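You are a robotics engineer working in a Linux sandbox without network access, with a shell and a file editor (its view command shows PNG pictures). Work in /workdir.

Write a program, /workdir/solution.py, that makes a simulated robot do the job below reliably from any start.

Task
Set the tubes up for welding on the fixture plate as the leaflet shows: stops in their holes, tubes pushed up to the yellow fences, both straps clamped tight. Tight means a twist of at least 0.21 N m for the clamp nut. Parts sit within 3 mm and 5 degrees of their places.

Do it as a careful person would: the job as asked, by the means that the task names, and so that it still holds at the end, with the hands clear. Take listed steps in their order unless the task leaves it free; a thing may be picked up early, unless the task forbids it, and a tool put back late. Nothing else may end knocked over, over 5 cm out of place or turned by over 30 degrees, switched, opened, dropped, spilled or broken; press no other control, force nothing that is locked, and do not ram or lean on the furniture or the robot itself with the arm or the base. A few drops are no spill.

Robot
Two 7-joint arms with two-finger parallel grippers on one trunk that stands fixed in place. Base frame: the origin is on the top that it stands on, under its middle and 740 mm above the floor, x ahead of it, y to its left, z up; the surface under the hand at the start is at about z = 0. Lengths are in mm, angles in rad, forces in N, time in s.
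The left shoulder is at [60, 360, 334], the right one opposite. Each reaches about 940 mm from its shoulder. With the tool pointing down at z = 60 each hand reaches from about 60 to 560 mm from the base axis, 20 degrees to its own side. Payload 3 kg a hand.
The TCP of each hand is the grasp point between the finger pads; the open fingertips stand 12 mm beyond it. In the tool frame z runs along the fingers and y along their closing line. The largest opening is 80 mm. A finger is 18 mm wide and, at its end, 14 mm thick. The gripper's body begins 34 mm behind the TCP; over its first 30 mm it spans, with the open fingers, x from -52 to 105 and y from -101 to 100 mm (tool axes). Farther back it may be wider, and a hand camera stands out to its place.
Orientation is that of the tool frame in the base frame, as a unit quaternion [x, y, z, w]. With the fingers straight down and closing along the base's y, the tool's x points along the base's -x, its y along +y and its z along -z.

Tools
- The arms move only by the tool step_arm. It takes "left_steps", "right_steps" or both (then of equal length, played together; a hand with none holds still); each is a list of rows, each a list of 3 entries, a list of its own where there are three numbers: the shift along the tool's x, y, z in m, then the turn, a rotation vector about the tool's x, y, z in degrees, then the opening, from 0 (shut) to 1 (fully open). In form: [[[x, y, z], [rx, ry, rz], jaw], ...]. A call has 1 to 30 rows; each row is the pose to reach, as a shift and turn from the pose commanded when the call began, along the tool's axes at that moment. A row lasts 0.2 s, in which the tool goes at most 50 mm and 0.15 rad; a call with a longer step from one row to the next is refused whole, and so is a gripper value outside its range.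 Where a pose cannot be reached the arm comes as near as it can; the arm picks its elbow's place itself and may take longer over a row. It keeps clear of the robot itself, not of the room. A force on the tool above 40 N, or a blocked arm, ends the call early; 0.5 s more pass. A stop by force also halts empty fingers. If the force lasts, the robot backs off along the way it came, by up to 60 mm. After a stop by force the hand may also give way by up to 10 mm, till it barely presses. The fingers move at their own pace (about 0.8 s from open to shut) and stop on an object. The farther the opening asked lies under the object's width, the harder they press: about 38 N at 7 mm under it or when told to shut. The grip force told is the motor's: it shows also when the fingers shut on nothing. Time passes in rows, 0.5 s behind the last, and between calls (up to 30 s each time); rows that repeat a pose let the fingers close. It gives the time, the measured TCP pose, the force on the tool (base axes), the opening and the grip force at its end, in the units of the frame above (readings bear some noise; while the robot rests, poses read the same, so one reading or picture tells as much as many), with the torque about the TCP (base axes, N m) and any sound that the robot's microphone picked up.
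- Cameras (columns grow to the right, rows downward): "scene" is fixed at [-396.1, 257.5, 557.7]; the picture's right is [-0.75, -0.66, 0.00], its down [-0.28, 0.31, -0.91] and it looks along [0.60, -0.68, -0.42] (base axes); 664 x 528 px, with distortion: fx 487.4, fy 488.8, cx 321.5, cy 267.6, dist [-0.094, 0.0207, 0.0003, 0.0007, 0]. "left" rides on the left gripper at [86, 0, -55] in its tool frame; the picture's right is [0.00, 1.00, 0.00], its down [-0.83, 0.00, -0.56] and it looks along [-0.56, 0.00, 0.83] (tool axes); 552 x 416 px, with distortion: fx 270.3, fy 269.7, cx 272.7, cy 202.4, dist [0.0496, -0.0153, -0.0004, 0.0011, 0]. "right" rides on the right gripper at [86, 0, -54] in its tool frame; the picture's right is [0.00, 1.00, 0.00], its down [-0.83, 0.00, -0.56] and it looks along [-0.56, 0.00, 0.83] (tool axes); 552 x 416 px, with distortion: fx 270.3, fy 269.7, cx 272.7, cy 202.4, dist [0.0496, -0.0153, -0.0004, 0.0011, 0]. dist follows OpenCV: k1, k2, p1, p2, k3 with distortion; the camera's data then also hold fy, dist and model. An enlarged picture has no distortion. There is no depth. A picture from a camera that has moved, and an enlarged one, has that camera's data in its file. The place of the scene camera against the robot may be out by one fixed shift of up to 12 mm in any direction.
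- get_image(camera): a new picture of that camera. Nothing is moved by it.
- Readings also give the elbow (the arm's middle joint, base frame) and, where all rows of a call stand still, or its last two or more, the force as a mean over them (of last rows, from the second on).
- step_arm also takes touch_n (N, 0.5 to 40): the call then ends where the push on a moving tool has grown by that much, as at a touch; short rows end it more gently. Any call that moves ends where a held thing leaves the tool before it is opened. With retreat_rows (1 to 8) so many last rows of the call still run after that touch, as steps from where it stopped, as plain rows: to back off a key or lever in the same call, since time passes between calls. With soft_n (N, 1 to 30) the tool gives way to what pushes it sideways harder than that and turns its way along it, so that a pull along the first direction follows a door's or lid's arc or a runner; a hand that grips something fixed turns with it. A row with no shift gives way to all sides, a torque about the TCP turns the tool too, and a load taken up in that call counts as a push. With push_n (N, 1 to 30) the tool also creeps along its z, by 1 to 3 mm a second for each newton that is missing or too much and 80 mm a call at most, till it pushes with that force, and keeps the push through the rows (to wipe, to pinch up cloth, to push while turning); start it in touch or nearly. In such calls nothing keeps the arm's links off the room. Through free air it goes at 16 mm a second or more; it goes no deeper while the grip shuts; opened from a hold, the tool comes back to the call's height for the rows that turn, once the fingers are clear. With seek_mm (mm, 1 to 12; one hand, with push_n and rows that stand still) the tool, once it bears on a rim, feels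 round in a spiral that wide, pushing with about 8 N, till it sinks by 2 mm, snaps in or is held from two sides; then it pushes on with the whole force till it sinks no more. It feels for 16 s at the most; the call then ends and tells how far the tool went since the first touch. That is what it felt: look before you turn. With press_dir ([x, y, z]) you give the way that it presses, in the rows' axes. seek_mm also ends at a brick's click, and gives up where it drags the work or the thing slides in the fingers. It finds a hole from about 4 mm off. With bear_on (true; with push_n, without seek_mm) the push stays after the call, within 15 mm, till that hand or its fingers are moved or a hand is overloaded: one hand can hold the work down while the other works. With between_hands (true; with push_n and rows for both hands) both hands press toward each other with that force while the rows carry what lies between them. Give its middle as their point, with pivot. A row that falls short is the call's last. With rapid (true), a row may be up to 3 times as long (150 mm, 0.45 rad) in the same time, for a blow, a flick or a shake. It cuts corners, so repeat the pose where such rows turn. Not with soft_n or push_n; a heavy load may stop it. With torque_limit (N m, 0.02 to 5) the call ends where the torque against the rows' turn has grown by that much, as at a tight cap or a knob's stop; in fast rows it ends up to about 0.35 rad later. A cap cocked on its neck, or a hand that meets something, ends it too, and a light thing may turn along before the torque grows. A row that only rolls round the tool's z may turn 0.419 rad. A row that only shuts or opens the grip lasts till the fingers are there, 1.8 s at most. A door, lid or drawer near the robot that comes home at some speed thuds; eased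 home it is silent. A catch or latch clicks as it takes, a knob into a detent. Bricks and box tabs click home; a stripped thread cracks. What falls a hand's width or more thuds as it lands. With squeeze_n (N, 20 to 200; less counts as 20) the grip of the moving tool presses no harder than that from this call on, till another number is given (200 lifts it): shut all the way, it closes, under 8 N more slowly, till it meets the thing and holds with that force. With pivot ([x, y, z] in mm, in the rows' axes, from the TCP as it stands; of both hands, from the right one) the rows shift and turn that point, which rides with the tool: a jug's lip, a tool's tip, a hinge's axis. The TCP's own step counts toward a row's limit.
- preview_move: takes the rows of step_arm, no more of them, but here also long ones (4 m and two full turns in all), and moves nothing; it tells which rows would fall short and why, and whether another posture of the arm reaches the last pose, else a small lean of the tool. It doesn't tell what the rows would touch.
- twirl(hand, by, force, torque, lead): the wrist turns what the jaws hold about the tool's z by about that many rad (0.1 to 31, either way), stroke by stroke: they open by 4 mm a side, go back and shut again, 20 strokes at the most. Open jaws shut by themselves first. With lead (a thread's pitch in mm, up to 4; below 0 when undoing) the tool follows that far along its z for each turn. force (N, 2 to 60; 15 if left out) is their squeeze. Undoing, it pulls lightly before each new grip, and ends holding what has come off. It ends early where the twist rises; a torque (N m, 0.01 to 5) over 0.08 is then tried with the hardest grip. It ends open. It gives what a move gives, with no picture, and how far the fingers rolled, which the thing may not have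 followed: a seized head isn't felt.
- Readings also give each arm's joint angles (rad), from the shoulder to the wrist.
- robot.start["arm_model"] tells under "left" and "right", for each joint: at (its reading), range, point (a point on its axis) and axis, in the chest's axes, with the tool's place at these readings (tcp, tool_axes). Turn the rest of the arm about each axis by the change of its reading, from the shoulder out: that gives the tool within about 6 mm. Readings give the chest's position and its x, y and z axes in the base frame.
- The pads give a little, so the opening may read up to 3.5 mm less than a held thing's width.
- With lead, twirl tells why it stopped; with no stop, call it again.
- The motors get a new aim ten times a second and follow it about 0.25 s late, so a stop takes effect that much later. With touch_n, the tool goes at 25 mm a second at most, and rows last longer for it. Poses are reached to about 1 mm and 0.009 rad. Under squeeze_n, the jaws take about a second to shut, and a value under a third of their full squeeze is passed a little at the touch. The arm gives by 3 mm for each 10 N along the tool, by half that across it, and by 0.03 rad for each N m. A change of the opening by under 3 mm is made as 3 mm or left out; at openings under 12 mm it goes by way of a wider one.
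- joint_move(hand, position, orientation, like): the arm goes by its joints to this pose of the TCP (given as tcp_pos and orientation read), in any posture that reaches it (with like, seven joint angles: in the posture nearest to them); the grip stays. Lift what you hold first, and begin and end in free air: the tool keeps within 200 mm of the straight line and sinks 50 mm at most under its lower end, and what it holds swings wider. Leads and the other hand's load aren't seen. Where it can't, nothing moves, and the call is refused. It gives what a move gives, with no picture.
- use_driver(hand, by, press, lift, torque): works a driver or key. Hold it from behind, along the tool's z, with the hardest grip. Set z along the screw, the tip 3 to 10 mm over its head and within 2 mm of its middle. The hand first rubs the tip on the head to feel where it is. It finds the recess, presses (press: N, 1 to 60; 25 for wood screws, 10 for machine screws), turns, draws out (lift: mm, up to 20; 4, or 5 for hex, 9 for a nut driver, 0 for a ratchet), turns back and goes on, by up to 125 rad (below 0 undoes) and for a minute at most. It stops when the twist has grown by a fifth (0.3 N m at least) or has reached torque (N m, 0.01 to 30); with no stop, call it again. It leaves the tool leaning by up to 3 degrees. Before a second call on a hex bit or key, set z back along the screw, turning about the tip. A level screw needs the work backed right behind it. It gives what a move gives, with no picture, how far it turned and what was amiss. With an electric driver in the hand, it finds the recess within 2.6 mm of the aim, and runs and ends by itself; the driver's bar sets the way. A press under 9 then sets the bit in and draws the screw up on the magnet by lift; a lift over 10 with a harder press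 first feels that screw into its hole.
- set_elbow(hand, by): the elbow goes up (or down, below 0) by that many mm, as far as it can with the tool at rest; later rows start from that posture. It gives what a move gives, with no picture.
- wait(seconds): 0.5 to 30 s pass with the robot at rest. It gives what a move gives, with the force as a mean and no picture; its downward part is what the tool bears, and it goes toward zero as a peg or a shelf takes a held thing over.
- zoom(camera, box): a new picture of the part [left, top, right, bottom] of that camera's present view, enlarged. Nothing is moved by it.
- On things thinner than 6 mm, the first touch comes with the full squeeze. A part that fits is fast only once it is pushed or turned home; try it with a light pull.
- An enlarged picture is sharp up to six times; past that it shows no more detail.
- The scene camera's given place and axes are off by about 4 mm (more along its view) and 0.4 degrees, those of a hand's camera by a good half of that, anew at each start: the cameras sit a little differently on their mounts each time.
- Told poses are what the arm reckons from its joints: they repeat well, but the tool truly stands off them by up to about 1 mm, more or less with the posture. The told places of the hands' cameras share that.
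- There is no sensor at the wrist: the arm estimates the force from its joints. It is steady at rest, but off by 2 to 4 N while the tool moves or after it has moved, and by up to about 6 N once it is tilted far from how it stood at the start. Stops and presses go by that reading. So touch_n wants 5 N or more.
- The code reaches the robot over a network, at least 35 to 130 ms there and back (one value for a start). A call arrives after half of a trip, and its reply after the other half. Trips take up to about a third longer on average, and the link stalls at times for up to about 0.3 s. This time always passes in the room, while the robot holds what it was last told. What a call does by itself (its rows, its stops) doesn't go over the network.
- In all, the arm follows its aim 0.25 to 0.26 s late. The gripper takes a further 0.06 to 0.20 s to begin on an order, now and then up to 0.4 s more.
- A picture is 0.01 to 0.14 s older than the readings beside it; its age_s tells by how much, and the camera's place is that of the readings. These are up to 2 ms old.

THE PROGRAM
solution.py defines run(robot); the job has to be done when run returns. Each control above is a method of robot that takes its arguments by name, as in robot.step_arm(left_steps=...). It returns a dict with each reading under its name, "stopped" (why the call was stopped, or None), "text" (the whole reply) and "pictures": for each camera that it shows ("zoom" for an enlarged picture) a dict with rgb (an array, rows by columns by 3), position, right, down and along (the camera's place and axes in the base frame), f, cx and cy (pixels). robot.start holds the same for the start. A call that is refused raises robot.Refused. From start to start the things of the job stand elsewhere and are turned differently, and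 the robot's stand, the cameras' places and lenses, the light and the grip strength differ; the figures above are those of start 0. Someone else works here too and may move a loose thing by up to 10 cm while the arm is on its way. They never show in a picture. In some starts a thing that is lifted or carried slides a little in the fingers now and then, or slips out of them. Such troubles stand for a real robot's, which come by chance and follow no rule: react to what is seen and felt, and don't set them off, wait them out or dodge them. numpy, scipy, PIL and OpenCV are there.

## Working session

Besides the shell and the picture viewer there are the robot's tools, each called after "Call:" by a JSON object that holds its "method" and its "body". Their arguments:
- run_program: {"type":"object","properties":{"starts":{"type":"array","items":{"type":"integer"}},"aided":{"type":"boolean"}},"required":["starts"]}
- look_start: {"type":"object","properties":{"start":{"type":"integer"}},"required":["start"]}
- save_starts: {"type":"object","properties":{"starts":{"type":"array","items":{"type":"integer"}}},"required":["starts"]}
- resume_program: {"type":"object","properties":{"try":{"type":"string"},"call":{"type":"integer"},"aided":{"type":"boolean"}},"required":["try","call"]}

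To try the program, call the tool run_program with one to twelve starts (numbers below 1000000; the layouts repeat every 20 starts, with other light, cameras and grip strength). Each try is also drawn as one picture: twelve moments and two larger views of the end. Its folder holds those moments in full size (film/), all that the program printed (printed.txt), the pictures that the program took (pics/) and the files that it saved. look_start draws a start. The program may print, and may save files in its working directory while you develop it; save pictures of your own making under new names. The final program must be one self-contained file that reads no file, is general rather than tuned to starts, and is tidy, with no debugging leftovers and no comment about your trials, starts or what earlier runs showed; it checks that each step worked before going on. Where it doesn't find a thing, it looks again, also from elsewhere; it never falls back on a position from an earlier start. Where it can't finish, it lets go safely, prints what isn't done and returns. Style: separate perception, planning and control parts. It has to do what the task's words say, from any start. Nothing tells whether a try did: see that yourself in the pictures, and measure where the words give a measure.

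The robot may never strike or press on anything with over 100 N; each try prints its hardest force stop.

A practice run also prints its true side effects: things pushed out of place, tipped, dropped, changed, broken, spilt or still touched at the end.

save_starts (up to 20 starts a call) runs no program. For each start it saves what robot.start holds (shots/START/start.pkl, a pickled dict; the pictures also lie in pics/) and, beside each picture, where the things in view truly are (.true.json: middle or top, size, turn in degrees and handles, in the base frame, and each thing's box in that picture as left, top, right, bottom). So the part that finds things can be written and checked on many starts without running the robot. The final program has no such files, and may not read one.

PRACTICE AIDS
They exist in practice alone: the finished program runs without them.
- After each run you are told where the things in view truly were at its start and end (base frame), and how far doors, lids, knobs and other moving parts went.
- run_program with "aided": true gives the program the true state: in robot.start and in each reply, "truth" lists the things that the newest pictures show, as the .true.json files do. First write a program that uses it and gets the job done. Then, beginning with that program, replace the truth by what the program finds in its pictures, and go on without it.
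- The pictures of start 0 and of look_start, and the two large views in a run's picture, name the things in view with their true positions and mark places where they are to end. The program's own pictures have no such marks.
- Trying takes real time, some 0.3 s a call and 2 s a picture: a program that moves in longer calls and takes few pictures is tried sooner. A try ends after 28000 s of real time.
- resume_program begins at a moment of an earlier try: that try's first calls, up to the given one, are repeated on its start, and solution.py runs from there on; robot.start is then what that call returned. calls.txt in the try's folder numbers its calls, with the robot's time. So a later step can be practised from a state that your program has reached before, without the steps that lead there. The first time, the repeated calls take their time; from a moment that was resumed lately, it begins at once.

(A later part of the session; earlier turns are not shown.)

```bash
cd /workdir && sed -n '/^def other_rests/,$p' src/35_survey.py | head -230; grep -n "^def \|^[A-Z_]* = " src/35_survey.py
```

```text
def other_rests(part):
    """The ways in which a part may lie on a level after it has been dropped."""
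    if part.kind is STOP:
        axes = [np.eye(3), rot_y(np.pi)] + [lying_axes(k * np.pi / 4) for k in range(8)]
    else:
        rolls = (0, np.pi / 2) if part.kind is STRAP else ()
        axes = [rot_z(part.pose.yaw) @ turn_about(0, roll) for roll in rolls]
    return map(part.turned, axes)


def strayed(tube):
    """Places that a long tube on the plate may have been pushed to, the nearest first."""
    ways = sorted(itertools.product((0, 9, -9, 18, -18, 28, -28), (0, 11, -11, 22, -22)),
                  key=lambda way: np.abs(way).sum())
    return [replace(tube, pose=tube.pose @ Pose((0, across, 0), rot_z(swing / tube.kind.half[0])))
            for across, swing in ways[1:]]


def settle(part, views, solids, reach=6.0):
    """Fits a part as it is taken to lie; one that fits poorly is tried in other ways."""
    near = best_views(part, views, solids)
    fits = [fit_lengthwise(part, near, solids, ON_A_LEVEL, reach)]
    for other in strayed(part) if part.seat and part.kind is LONG_TUBE else ():
        if fits[-1].match > 0.78:
            break
        fit = fit_lengthwise(other, near, solids, ON_A_LEVEL, reach)
        fits += [fit] if fit.seen > 0.4 else []
    if part.seat is None and fits[0].match < 0.85:
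        fits += [fit_part(other, near, solids, ON_A_LEVEL, 8.0) for other in other_rests(fits[0].part)]
        if len(near) > 1 and not part.kind.is_round and part.is_upright:
            level = part.turned(rot_z(part.pose.yaw))
            fits += [replace(fit, match=fit.match - 0.1)
                     for fit in fit_aslant(level, near, solids, (12, -12, 25, -25, 45, -45))
                     if is_propped(fit.part, solids)]
    return max(fits, key=lambda fit: fit.match + 0.08 * fit.part.pose.R[2, 2])


def unseated(part, views, scene):
    """The fit of a part that close views show to be raised out of its seat, or None."""
    fits = fit_aslant(part, views, scene.solids(part), (0, 12, -12, 25, -25))
    fit = max(fits, key=lambda fit: fit.match + 0.1 * (fit is fits[0]))
    rise = (scene.plate @ part.seat).inverse()(fit.part.ends)[:, 2].max()
    aside = np.hypot(*scene.off_seat(fit.part, part.seat)[:2])
    is_out = rise > 7 or (part.kind is STOP and max(rise, aside) > 2.5)
    return fit if is_out and fit.match > 0.65 and fit.seen > 0.5 else None


def suggested_parts(views, scene, fixed, found, kinds, heights, least):
    """Parts that the colours suggest at some heights above the bench, beside those found."""
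    plate_top = footprint(fixture_solids(scene.plate)[:1], 10, 0.1)
    for height in heights:
        floor, on_plate = scene.floor + height, height > 0
        masks = [view.clear_of(fixed, floor) for view in views]
        for kind in kinds:
            layers = [off_the_plate(view, scene.plate) if on_plate and kind.colour == "steel"
                      else view.colours[kind.colour] for view in views]
            values = colour_map(views, masks, layers, floor + (20 if kind is STOP else kind.size[2] - 1))
            values *= on_bench(scene.bench, -2) & (MAP_Y < scene.plate.p[1] + WORK_WIDTH)
            if not on_plate or kind.is_round:
                values *= plate_top == on_plate
            values *= ~footprint(fixed + [s for p in found for s in p.solids], floor + 8, 1)
            for pose in guesses(values, kind, floor, least):
                if not on_plate or scene.is_on_plate(Part(kind, pose)):
                    yield Part(kind, pose)


def find_parts(views, scene):
    """The loose parts that the views show, at their last known places or elsewhere.

    Where some are missing, fainter hints are followed too, also on top of the set-up.
    """
    found, matches, seated = [], [], [part for part in scene.parts if part.seat is not None]
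    fixed = scene.furniture + ROBOT_BASES + [s for part in seated for s in part.solids]

    def missing():
        return [kind for kind in KINDS if sum(p.kind is kind for p in found + seated) < kind.count]

    def consider(part):
        is_known = part in scene.parts
        if not any(overlap(part, other) for other in found + seated if other.kind is part.kind):
            fit = settle(part, views, fixed + [s for other in found for s in other.solids])
            if (fit.match > (0.45 if is_known and part.kind.is_round else 0.65)
                    and fit.seen > (0.15 if is_known else 0.4)
                    and not any(overlap(fit.part, other) for other in found + seated)):
                found.append(fit.part)
                matches.append(fit.match)

    levels = (0, PLATE_HEIGHT, PLATE_HEIGHT + LONG_TUBE.size[2])
    for part in itertools.chain(scene.loose(),
                                suggested_parts(views, scene, fixed, found, KINDS, levels[:2], 0.6)):
        consider(part)
    for kind in missing():
        for part in suggested_parts(views, scene, fixed, found, [kind], levels, 0.38):
            if kind in missing():
                consider(part)
    ranked = seated + [found[k] for k in np.argsort(matches)[::-1]]
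    return [part for kind in KINDS for part in [p for p in ranked if p.kind is kind][:kind.count]
            if part.seat is None]


def plate_shift(view, scene):
    """By how much the plate's holes lie off their known places, as this posture has it."""
    known, measured = measure_holes(view, scene.plate, scene.solids(), 2.5, 15)
    return np.median(measured - scene.plate(known), 0) if len(known) else np.zeros(3)


def fit_held(part, views):
    """Fits a part between the jaws, where it may have sunk, and a bar may have sagged.

    One picture tells its distance poorly, so unless it has clearly slid, the part is taken
    to sit as it was gripped.
    """
    closing = views[0].tool.R[:, 1]
    across = unit(np.cross(closing, UP))
    axes = np.c_[across, closing, np.cross(across, closing)]
    firm = fit_lengthwise(part, views, [], (0.6, 0.5, 1.2, 0.008, 0.01, 0.008), 6.0, axes)
    freedom = (0.6, 0.5, 4, 0.008, 0.01 if part.kind.is_round else 0.1, 0.008)
    slid = max((fit_part(Part(part.kind, part.pose.shifted(-drop * UP)), views, [], freedom, 6.0, axes)
                for drop in (0, 8)), key=lambda fit: fit.match)
    return slid if slid.match > firm.match + 0.3 else firm


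def find_bare_bench(views, scene):
    """Points on a grid round which the bench top, or a loose part that lay on it, was seen."""
    lain_on = footprint([s for part in scene.loose() for s in part.solids], 8, 10)
    top = (wood_map(views)[0] | lain_on) & (MAP_Y < scene.plate.p[1] + WORK_WIDTH - 150)
    top = cv2.erode(top.astype(np.uint8), disc(60 / CELL)) > 0
    return map_points(0)[::12, ::12][top[::12, ::12]]
7:HOLE_RADIUS = 8.0
8:BLOCK_HOLES = np.array([(x, y, 0.0) for x in (-25, 25) for y in (-50, 0, 50)])
9:CELL = 2.0
11:TALLEST = 280.0          # that a thing on the bench is taken to be
12:WORK_WIDTH = 500.0       # of the job's share of the bench, left of the plate
13:WALL_GAP = 4.0           # behind the bench's edge
14:ON_A_LEVEL = (20, 20, 1e-3, 1e-4, 1e-4, 0.3)
17:def dark_spots(view):
27:def match_holes(spots, pattern, least):
44:def rigid_fit(model, measured):
51:def find_plate(views):
59:def find_block(views, plate):
68:def measure_holes(view, plate, solids, reach, least=22):
93:def calibrate(views, plate):
122:def map_points(z):
126:def disc(diameter):
130:def bare_wood(view):
135:def wood_map(views):
141:def off_the_plate(view, plate):
149:def colour_map(views, masks, layers, z):
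159:def footprint(solids, z, margin):
170:def blobs(mask, thinnest):
178:def find_bench(views):
189:def wood_edge(views, line, outward):
201:def wall_solids(bench):
207:def on_bench(bench, margin):
213:def find_leaflets(views, bench, known):
236:def looks_like_paper(views, foot, width):
247:def find_clutter(views, bench, known):
269:def rounded(values, radius):
274:def likeness(values, kind):
293:def guesses(values, kind, floor, least):
301:def overlap(a, b):
310:def best_views(part, views, solids):
317:def fit_aslant(part, views, solids, rises):
327:def is_propped(part, solids):
334:def other_rests(part):
344:def strayed(tube):
352:def settle(part, views, solids, reach=6.0):
371:def unseated(part, views, scene):
381:def suggested_parts(views, scene, fixed, found, kinds, heights, least):
400:def find_parts(views, scene):
434:def plate_shift(view, scene):
440:def fit_held(part, views):
456:def find_bare_bench(views, scene):
```

```bash
cd /workdir; wc -l src/*.py; ls
```

```text
    16 src/00_head.py
   136 src/10_geometry.py
   212 src/20_things.py
   326 src/30_views.py
   461 src/35_survey.py
   145 src/40_arm_model.py
   205 src/45_paths.py
   514 src/50_handling.py
    86 src/60_control.py
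   125 src/62_hand.py
   178 src/70_lookout.py
   419 src/80_job.py
  2823 total
__pycache__
build.sh
core.py
data
data2
exp
kin1.py
lib0.py
mont.py
pics
runs
shots
solution.py
src
start0
tools
v
```

```bash
cd /workdir && cat src/80_job.py
```

```text
# ======================================================================================
# The job: the leaflet's steps
# ======================================================================================

ATTEMPTS = 7             # at one step
SETBACKS = 40            # in all
SEATED = 2.0             # how far above its place a part may come to a stand
OVERSHOOT = 1.2          # of a push against a fence
THREAD_LEAD = 1.25
THREAD_RUN = 7.7         # that a nut goes down from where it meets the thread
NUT_OPENING = 40.0
CLAMP_TWIST = 0.42       # N m
SLIPPING_TWIST = 0.28    # N m, asked for where the pads slip before that

# How far above its place a part is when it may first touch, and when it may be let go.
LOWERING = {STOP: (15, SEATED), LONG_TUBE: (9, 8), SHORT_TUBE: (28, 16), STRAP: (26, 5), NUT: (7, SEATED)}

STEPS = ([("put_in", STOP, seat) for seat in STOP_SEATS]
         + [("put_in", LONG_TUBE, FAR_TUBE_SEAT), ("push_home", LONG_TUBE, FAR_TUBE_SEAT),
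            ("put_in", LONG_TUBE, NEAR_TUBE_SEAT), ("push_back", LONG_TUBE, NEAR_TUBE_SEAT)]
         + [("put_in", SHORT_TUBE, seat) for seat in SHORT_TUBE_SEATS]
         + [("look_over", LONG_TUBE, NEAR_TUBE_SEAT),
            ("push_home", SHORT_TUBE, SHORT_TUBE_SEATS[0]), ("push_home", LONG_TUBE, NEAR_TUBE_SEAT),
            ("check", LONG_TUBE, NEAR_TUBE_SEAT)]
         + [("put_in", STRAP, seat) for seat in STRAP_SEATS] + [("check", STRAP, STRAP_SEATS[-1])]
         + [(action, NUT, seat) for seat in NUT_SEATS for action in ("put_in", "tighten")]
         + [("check", NUT, NUT_SEATS[-1])])


def drop_points(seat):
    """Where a part may be let go for a seat, as shifts along the plate's axes with costs."""
    if seat is FAR_TUBE_SEAT:
        return [((-21, -9, 0), 0.0)]
    if seat is NEAR_TUBE_SEAT:
        return [((x, -y, 0), y / 50) for x in (20, 28) for y in (9, 50, 80, 110)]
    if seat is SHORT_TUBE_SEATS[0]:
        return [((-1.1, -0.8, z), z / 2) for z in (5.5, 9.5)]
    if seat in SHORT_TUBE_SEATS:
        return [((-1.1, 0, 0), 0.0)]
    if seat in NUT_SEATS:
        return [((0, 0, THREAD_RUN), 0.0)]
    return [((0, 0, 0), 0.0)]


class Job:
    def __init__(self, robot):
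        self.robot = robot
        self.hand = Hand(robot)
        self.scene = Scene()
        self.planner = Planner(self.scene)
        self.lookout = Lookout(self.hand, self.planner)

    # ---- moving one part ----

    def go_to(self, station):
        try:
            self.hand.travel(station, self.scene.solids())
        except Misfit:
            self.planner.failed.append(station.tool)
            raise

    def check_way(self, way, station, part=None):
        """Makes sure that a way which has been shifted is still free and in reach."""
        room = hand_clearance(between(way, 7), station.opening, self.scene.solids(part)).min()
        if room < 0.3:
            raise Misfit("there is less room for the hand than it seemed")
        if not self.hand.reaches(*way):
            self.planner.failed.append(way[-1])
            raise Misfit("the arm cannot follow the way")

    def hover_over(self, part, station):
        """Goes to a station and looks again; returns its way, fitted to the part."""
        self.go_to(station)
        planned = part.pose
        try:
            self.lookout.remeasure(part)
        except Trouble:
            self.planner.failed.append(station.tool)
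            raise
        motion = part.pose @ planned.inverse()
        if part.kind.is_round and part.is_upright and planned.R[2, 2] > 0.9:
            motion = Pose(part.pose.p - planned.p)
        if np.trace(motion.R) < 2.9:
            raise Misfit(f"{part} lies otherwise than it seemed")
        way = station.moved(motion)
        self.check_way(way, station, part)
        return way

    def pick(self, transfer):
        part = transfer.part
        way = self.hover_over(part, transfer.pick)
        if self.hand.descend(way) > SEATED:
            self.planner.failed.append(way[-1])
            raise Trouble(f"the fingers met something beside {part}")
        off = self.hand.pose.twist_to(way[-1]) * (1, 0, 1, 0, 1, 0)
        self.hand.grasp(part.kind, Pose().nudged(off) @ transfer.grip.tool.inverse())
        self.scene.parts.remove(part)
        self.hand.withdraw()

    def carry(self, targets, station=None, exactly=True):
        """Brings the held part over one of the targets; returns the way down and the station."""
        hand, scene = self.hand, self.scene
        for _ in range(3):
            station = station or self.planner.placing(hand.held, hand.held.pose.inverse(), targets)
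            if station is None:
                break
            try:
                self.go_to(station)
                shift = plate_shift(self.lookout.measure_held(exactly), scene)
                way = station.moved(station.label.shifted(shift)
                                    @ hand.held.pose.inverse() @ station.tool.inverse())
                self.check_way(way, station)
                return way, station
            except Misfit:
                station = None
        return None

    def lower(self, way):
        """Sets the held part down, and tells whether it is deep enough to be let go.

        A part with a pin or a bore feels for its place where it meets a rim. A tube that is
        forced would wedge.
        """
        hand, kind = self.hand, self.hand.held.kind
        pause, allowed = LOWERING[kind]
        gap = hand.descend(way, pause, insist=kind is not SHORT_TUBE)
        if gap > allowed and kind.colour != "steel":
            hand.bear_down(12, seek_mm=4)
            hand.check_hold()
            gap = hand.pose.p[2] - way[-1].p[2]
        return gap <= allowed

    def let_go(self, station, rest):
        """Opens the fingers; the part drops to the level of the given pose."""
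        kind, pose = self.hand.held.kind, self.hand.release(station.opening)
        level = Rotation.align_vectors([rest.R[:, 2]], [pose.R[:, 2]])[0].as_matrix()
        self.scene.parts.append(Part(kind, Pose((*pose.p[:2], rest.p[2]), level @ pose.R)))
        return self.scene.parts[-1]

    def set_aside(self, station=None):
        """Lays the held part on the bare bench."""
        carried = station and self.carry([], station, exactly=False)
        carried = carried or first(self.carry(places, exactly=False)
                                   for places in self.planner.resting_places(self.hand.held))
        if not carried:
            raise Trouble(f"the {self.hand.held.kind.name} cannot be set down in this grip")
        way, station = carried
        self.hand.descend(way)
        self.let_go(station, station.label)
        self.hand.withdraw()

    def drag(self, stroke):
        hand, part = self.hand, stroke.part
        way = self.hover_over(part, stroke.station)
        hand.descend(way[:3])
        hand.bear_down(16)
        hand.bear_down(16, way[3])
        hand.way_out = way[4:]
        hand.withdraw()
        part.pose = part.pose.shifted(way[3].p - way[2].p)
        self.lookout.remeasure(part)

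    def shove(self, stroke, firmly=True):
        """Pushes a part against something firm, or else creeps up to the stroke's very end."""
        hand, way = self.hand, stroke.station.way
        self.go_to(stroke.station)
        self.check_way(way, stroke.station, stroke.part)
        if hand.descend(way[:3]) > SEATED:
            self.planner.failed.append(way[2])
            raise Trouble(f"the fingers met something beside {stroke.part}")
        heading = unit(way[3].p - way[2].p)
        hand.way_out = way[4:]
        hand.move(way[3].shifted((OVERSHOOT if firmly else -OVERSHOOT) * heading),
                  step=4, rest=1, touch_n=FIRM_TOUCH)
        if not firmly:
            hand.creep(way[3], heading, 2 * HOLE_PITCH if stroke.station.opening else 0)
        hand.move(hand.commanded.shifted(-3 * heading), step=3)
        hand.withdraw()
        stroke.part.pose = stroke.target

    def rake(self, raking):
        hand, station = self.hand, raking.stroke.station
        self.pick(raking.rake)
        self.go_to(station)
        self.lookout.measure_held(exactly=True)
        start = station.way[2]
        shift = (start @ RAKE_GRIP.tool.inverse())(RAKE_TIP) - (start @ hand.held.pose)(RAKE_TIP)
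        way = [pose.shifted(shift) for pose in station.way]
        self.check_way(way, station, raking.part)
        if hand.descend(way[:3]) < 8:
            hand.way_out = way[4:]
            hand.move(way[3], step=3, rest=2, touch_n=FIRM_TOUCH)
        else:
            self.planner.failed.append(way[2])
        hand.withdraw()
        raking.part.pose = raking.stroke.target
        self.set_aside(raking.rake.place)
        self.lookout.survey()

    def run_errand(self, errand):
        if errand.part.seat:
            self.scene.unseat(errand.part)
        if isinstance(errand, Transfer):
            self.pick(errand)
            self.set_aside(errand.place)
        elif isinstance(errand, Raking):
            self.rake(errand)
        elif errand.is_drag:
            self.drag(errand)
        else:
            self.shove(errand)

    def fetch(self, kind, targets):
        """Picks a part up in a grip that suits the targets, after making room if need be."""
        for _ in range(8):
            parts = self.scene.loose(kind)
            parts = list(filter(self.scene.is_on_plate, parts)) or parts
            if not parts:
                raise Trouble(f"no loose {kind.name} is to be seen")
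            transfer = self.planner.transfer(parts, targets)
            if transfer:
                self.pick(transfer)
                return transfer.place
            errand = first(map(self.planner.freeing, parts))
            if errand is None:
                break
            self.run_errand(errand)
        raise Trouble(f"no {kind.name} can be gripped")

    # ---- the steps ----

    def put_in(self, kind, seat):
        """Brings a part to its seat, or next to it if it is to be pushed or screwed home."""
        plate = self.scene.plate
        self.make_way(kind, seat)
        targets = [(plate @ seat.shifted(shift), cost) for shift, cost in drop_points(seat)]
        station = self.fetch(kind, targets)
        for along in (0, -0.8, 0.8, 0) if kind is SHORT_TUBE else (0,):
            carried = self.carry(targets, station)
            if not carried:
                raise Trouble(f"the {kind.name} cannot be put in with this grip")
            way, station = carried
            if self.lower([pose.shifted(along * plate.R[:, 0]) for pose in way]):
                break
        else:
            raise Trouble(f"the {kind.name} does not go down into its place")
        rest = plate @ seat
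        if kind is NUT:
            rest = rest.shifted((THREAD_RUN - self.start_thread()) * UP)
        part = self.let_go(station, rest)
        part.seat = seat
        if kind.is_round:
            part.pose = rest

    def make_way(self, kind, seat):
        """Takes stray parts off the plate, and tubes away from a stop's hole."""
        scene = self.scene
        for tube in filter(None, map(scene.seated, SHORT_TUBE_SEATS)):
            if kind is STOP and tube in scene.movable() and np.linalg.norm(tube.seat.p - seat.p) < 30:
                scene.unseat(tube)
        for part in filter(scene.is_on_plate, scene.loose()):
            errand = part.kind is not kind and self.planner.freeing(part, 0)
            if errand:
                self.run_errand(errand)
        if seat in STOP_SEATS[:2] and scene.seated(NEAR_TUBE_SEAT):
            self.push_home(LONG_TUBE, NEAR_TUBE_SEAT)

    def push_home(self, kind, seat):
        """Pushes a tube up to the left fence and across to its place, till it is seen there."""
        part, place = self.scene.seated(seat), self.scene.plate @ seat
        for tolerance in (1.0, 1.0, 1.3, 1.7, 2.0, 2.3, 2.6):
            self.lookout.inspect(part)
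            along, across, _ = part.pose.R.T @ (place.p - part.pose.p)
            askew = abs(np.sin(part.pose.yaw - place.yaw)) * kind.half[0]
            if kind is LONG_TUBE and abs(along) > tolerance + 0.3:
                stroke = self.planner.shoving(part, 0, along)
            elif abs(across) + askew / 2 > tolerance:
                shift = (across + np.copysign(LAG, across)) * part.pose.R[:, 1]
                stroke = self.planner.shoving(part, 1, across) or self.planner.drawing(part, shift)
            else:
                return
            if stroke:
                (self.drag if stroke.is_drag else self.shove)(stroke)
        raise Trouble(f"{part} does not go home")

    def push_back(self, kind, seat):
        """Brings the near tube close to its stops, so that the short ones fit in.

        A push against the stops would lift them out of their holes.
        """
        scene, tube = self.scene, self.scene.seated(seat)
        if all(map(scene.seated, SHORT_TUBE_SEATS)):
            return
        for tolerance in (0.4, 0.4, 0.4, 0.5, 0.5, 0.5, 0.6, 0.7, 0.8, 0.9):
            self.lookout.inspect(tube)
            along = tube.pose.inverse()(scene.plate(seat.p))[0]
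            if abs(along) > 14:
                stroke = self.planner.shoving(tube, 0, along - 7 * np.sign(along))
            elif scene.gaps_at_stops(tube).max() > tolerance:
                stroke = self.planner.backing(tube)
            else:
                return self.look_over()
            if stroke:
                self.shove(stroke, firmly=False)
        raise Trouble(f"{tube} does not go back to its stops")

    def start_thread(self):
        """Turns the held nut back on the stud's tip, then on; tells how far it has gone down."""
        hand = self.hand
        centre = hand.commanded.p - UP
        back, on = roll_range(hand.joints, NUT_OPENING + 8, self.scene.furniture)
        back = hand.roll(centre, np.clip(on - 3.0, back, 0), 0.15)
        turned = hand.roll(centre, min(on - back, 3.0), 0.12, THREAD_LEAD, torque_limit=CLAMP_TWIST)
        hand.check_hold()
        return turned * THREAD_LEAD / (2 * np.pi)

    def tighten(self, kind, seat):
        """Runs a nut down stroke by stroke, till it has thrice withstood the twist on the strap."""
        hand, nut, home = self.hand, self.scene.seated(seat), self.scene.plate @ seat
        station = self.planner.turning(nut)
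        if station is None:
            raise Trouble(f"there is no room to turn {nut}")
        way = self.hover_over(nut, station)
        if hand.descend(way) > SEATED:
            raise Trouble(f"the fingers met something beside {nut}")
        grip_height = hand.commanded.p - nut.pose.p
        left, stalls = nut.pose.p[2] - home.p[2], 0
        while stalls < 3 or left > 1.5:
            if left < -3 or stalls > 4:
                raise Trouble(f"{nut} does not get tight on its strap")
            centre = nut.pose.p + grip_height
            back, on = roll_range(hand.joints, station.opening, self.scene.furniture)
            back = hand.roll(centre, np.clip(on - 3.3, back, 0), 0.35)
            hand.grasp(NUT, hand.pose.inverse() @ nut.pose)
            turned = hand.roll(centre, min(on - back, 3.3), 0.12, THREAD_LEAD,
                               torque_limit=CLAMP_TWIST if left > -0.5 else SLIPPING_TWIST)
            has_stalled = "torque" in (hand.reply["stopped"] or "")
            stalls = (stalls if turned < 1.0 else 0) + 1 if has_stalled else 0
            hand.release(NUT_OPENING)
            left -= max(turned, 0.1) * THREAD_LEAD / (2 * np.pi)
            nut.pose.p[2] = home.p[2] + max(left, 0)

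    def look_over(self, *_):
        self.lookout.check_fixture()

    def check(self, *_):
        """Measures all parts on the fixture, and opens the steps again for those that are off."""
        scene = self.scene
        self.look_over()
        for part in scene.parts:
            if part.seat is not None and not part.kind.is_round:
                along, across, turn = scene.off_seat(part, part.seat)
                if np.hypot(along, across) > 2.6 or turn > np.radians(4):
                    can_be_lifted = part.kind is STRAP and not any(map(scene.seated, NUT_SEATS))
                    (scene.unseat if can_be_lifted else scene.reopen)(part)
                    raise Misfit(f"{part} is {np.hypot(along, across):.1f} mm and "
                                 f"{np.degrees(turn):.1f} degrees off")

    def open_steps(self):
        return [(action, kind, seat) for action, kind, seat in STEPS
                if not self.scene.seated(seat)
                or action not in {"put_in", *self.scene.seated(seat).done}]

    def free_hand(self):
        self.hand.withdraw()
        if self.hand.held:
            self.set_aside()

    def recover(self, attempt):
        """After trouble: empties the hand and looks round."""
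        for _ in range(3):
            try:
                self.free_hand()
                return self.lookout.survey(attempt)
            except Trouble as trouble:
                print(f"Once more: {trouble}.")
        raise Trouble("the hand cannot get free")

    def work(self):
        """Takes the first open step, till none is left."""
        rest_left_arm(self.robot)
        self.lookout.first_survey()
        setbacks = []
        while self.open_steps():
            action, kind, seat = step = self.open_steps()[0]
            if setbacks.count(step) >= ATTEMPTS or len(setbacks) >= SETBACKS:
                raise Trouble(f"the attempts with the {kind.name} have run out")
            try:
                getattr(self, action)(kind, seat)
                self.hand.withdraw()
                self.scene.seated(seat).done.add(action)
            except Misfit as misfit:
                print(f"Planning anew: {misfit}.")
                setbacks.append(step)
                if self.hand.held:
                    self.recover(len(setbacks))
            except Trouble as trouble:
                print(f"Looking again: {trouble}.")
                setbacks.append(step)
                self.recover(len(setbacks))

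    def run(self):
        try:
            self.work()
            print("The tubes are set up and both straps are clamped.")
        except Trouble as trouble:
            print(f"The job is not finished: {trouble}.")
            print("Not done: " + ", ".join(f"{action.replace('_', ' ')} ({kind.name})"
                                           for action, kind, _ in self.open_steps()) + ".")
            try:
                self.free_hand()
            except Trouble as further:
                print(f"The hand stays as it is: {further}.")


def run(robot):
    Job(robot).run()
```

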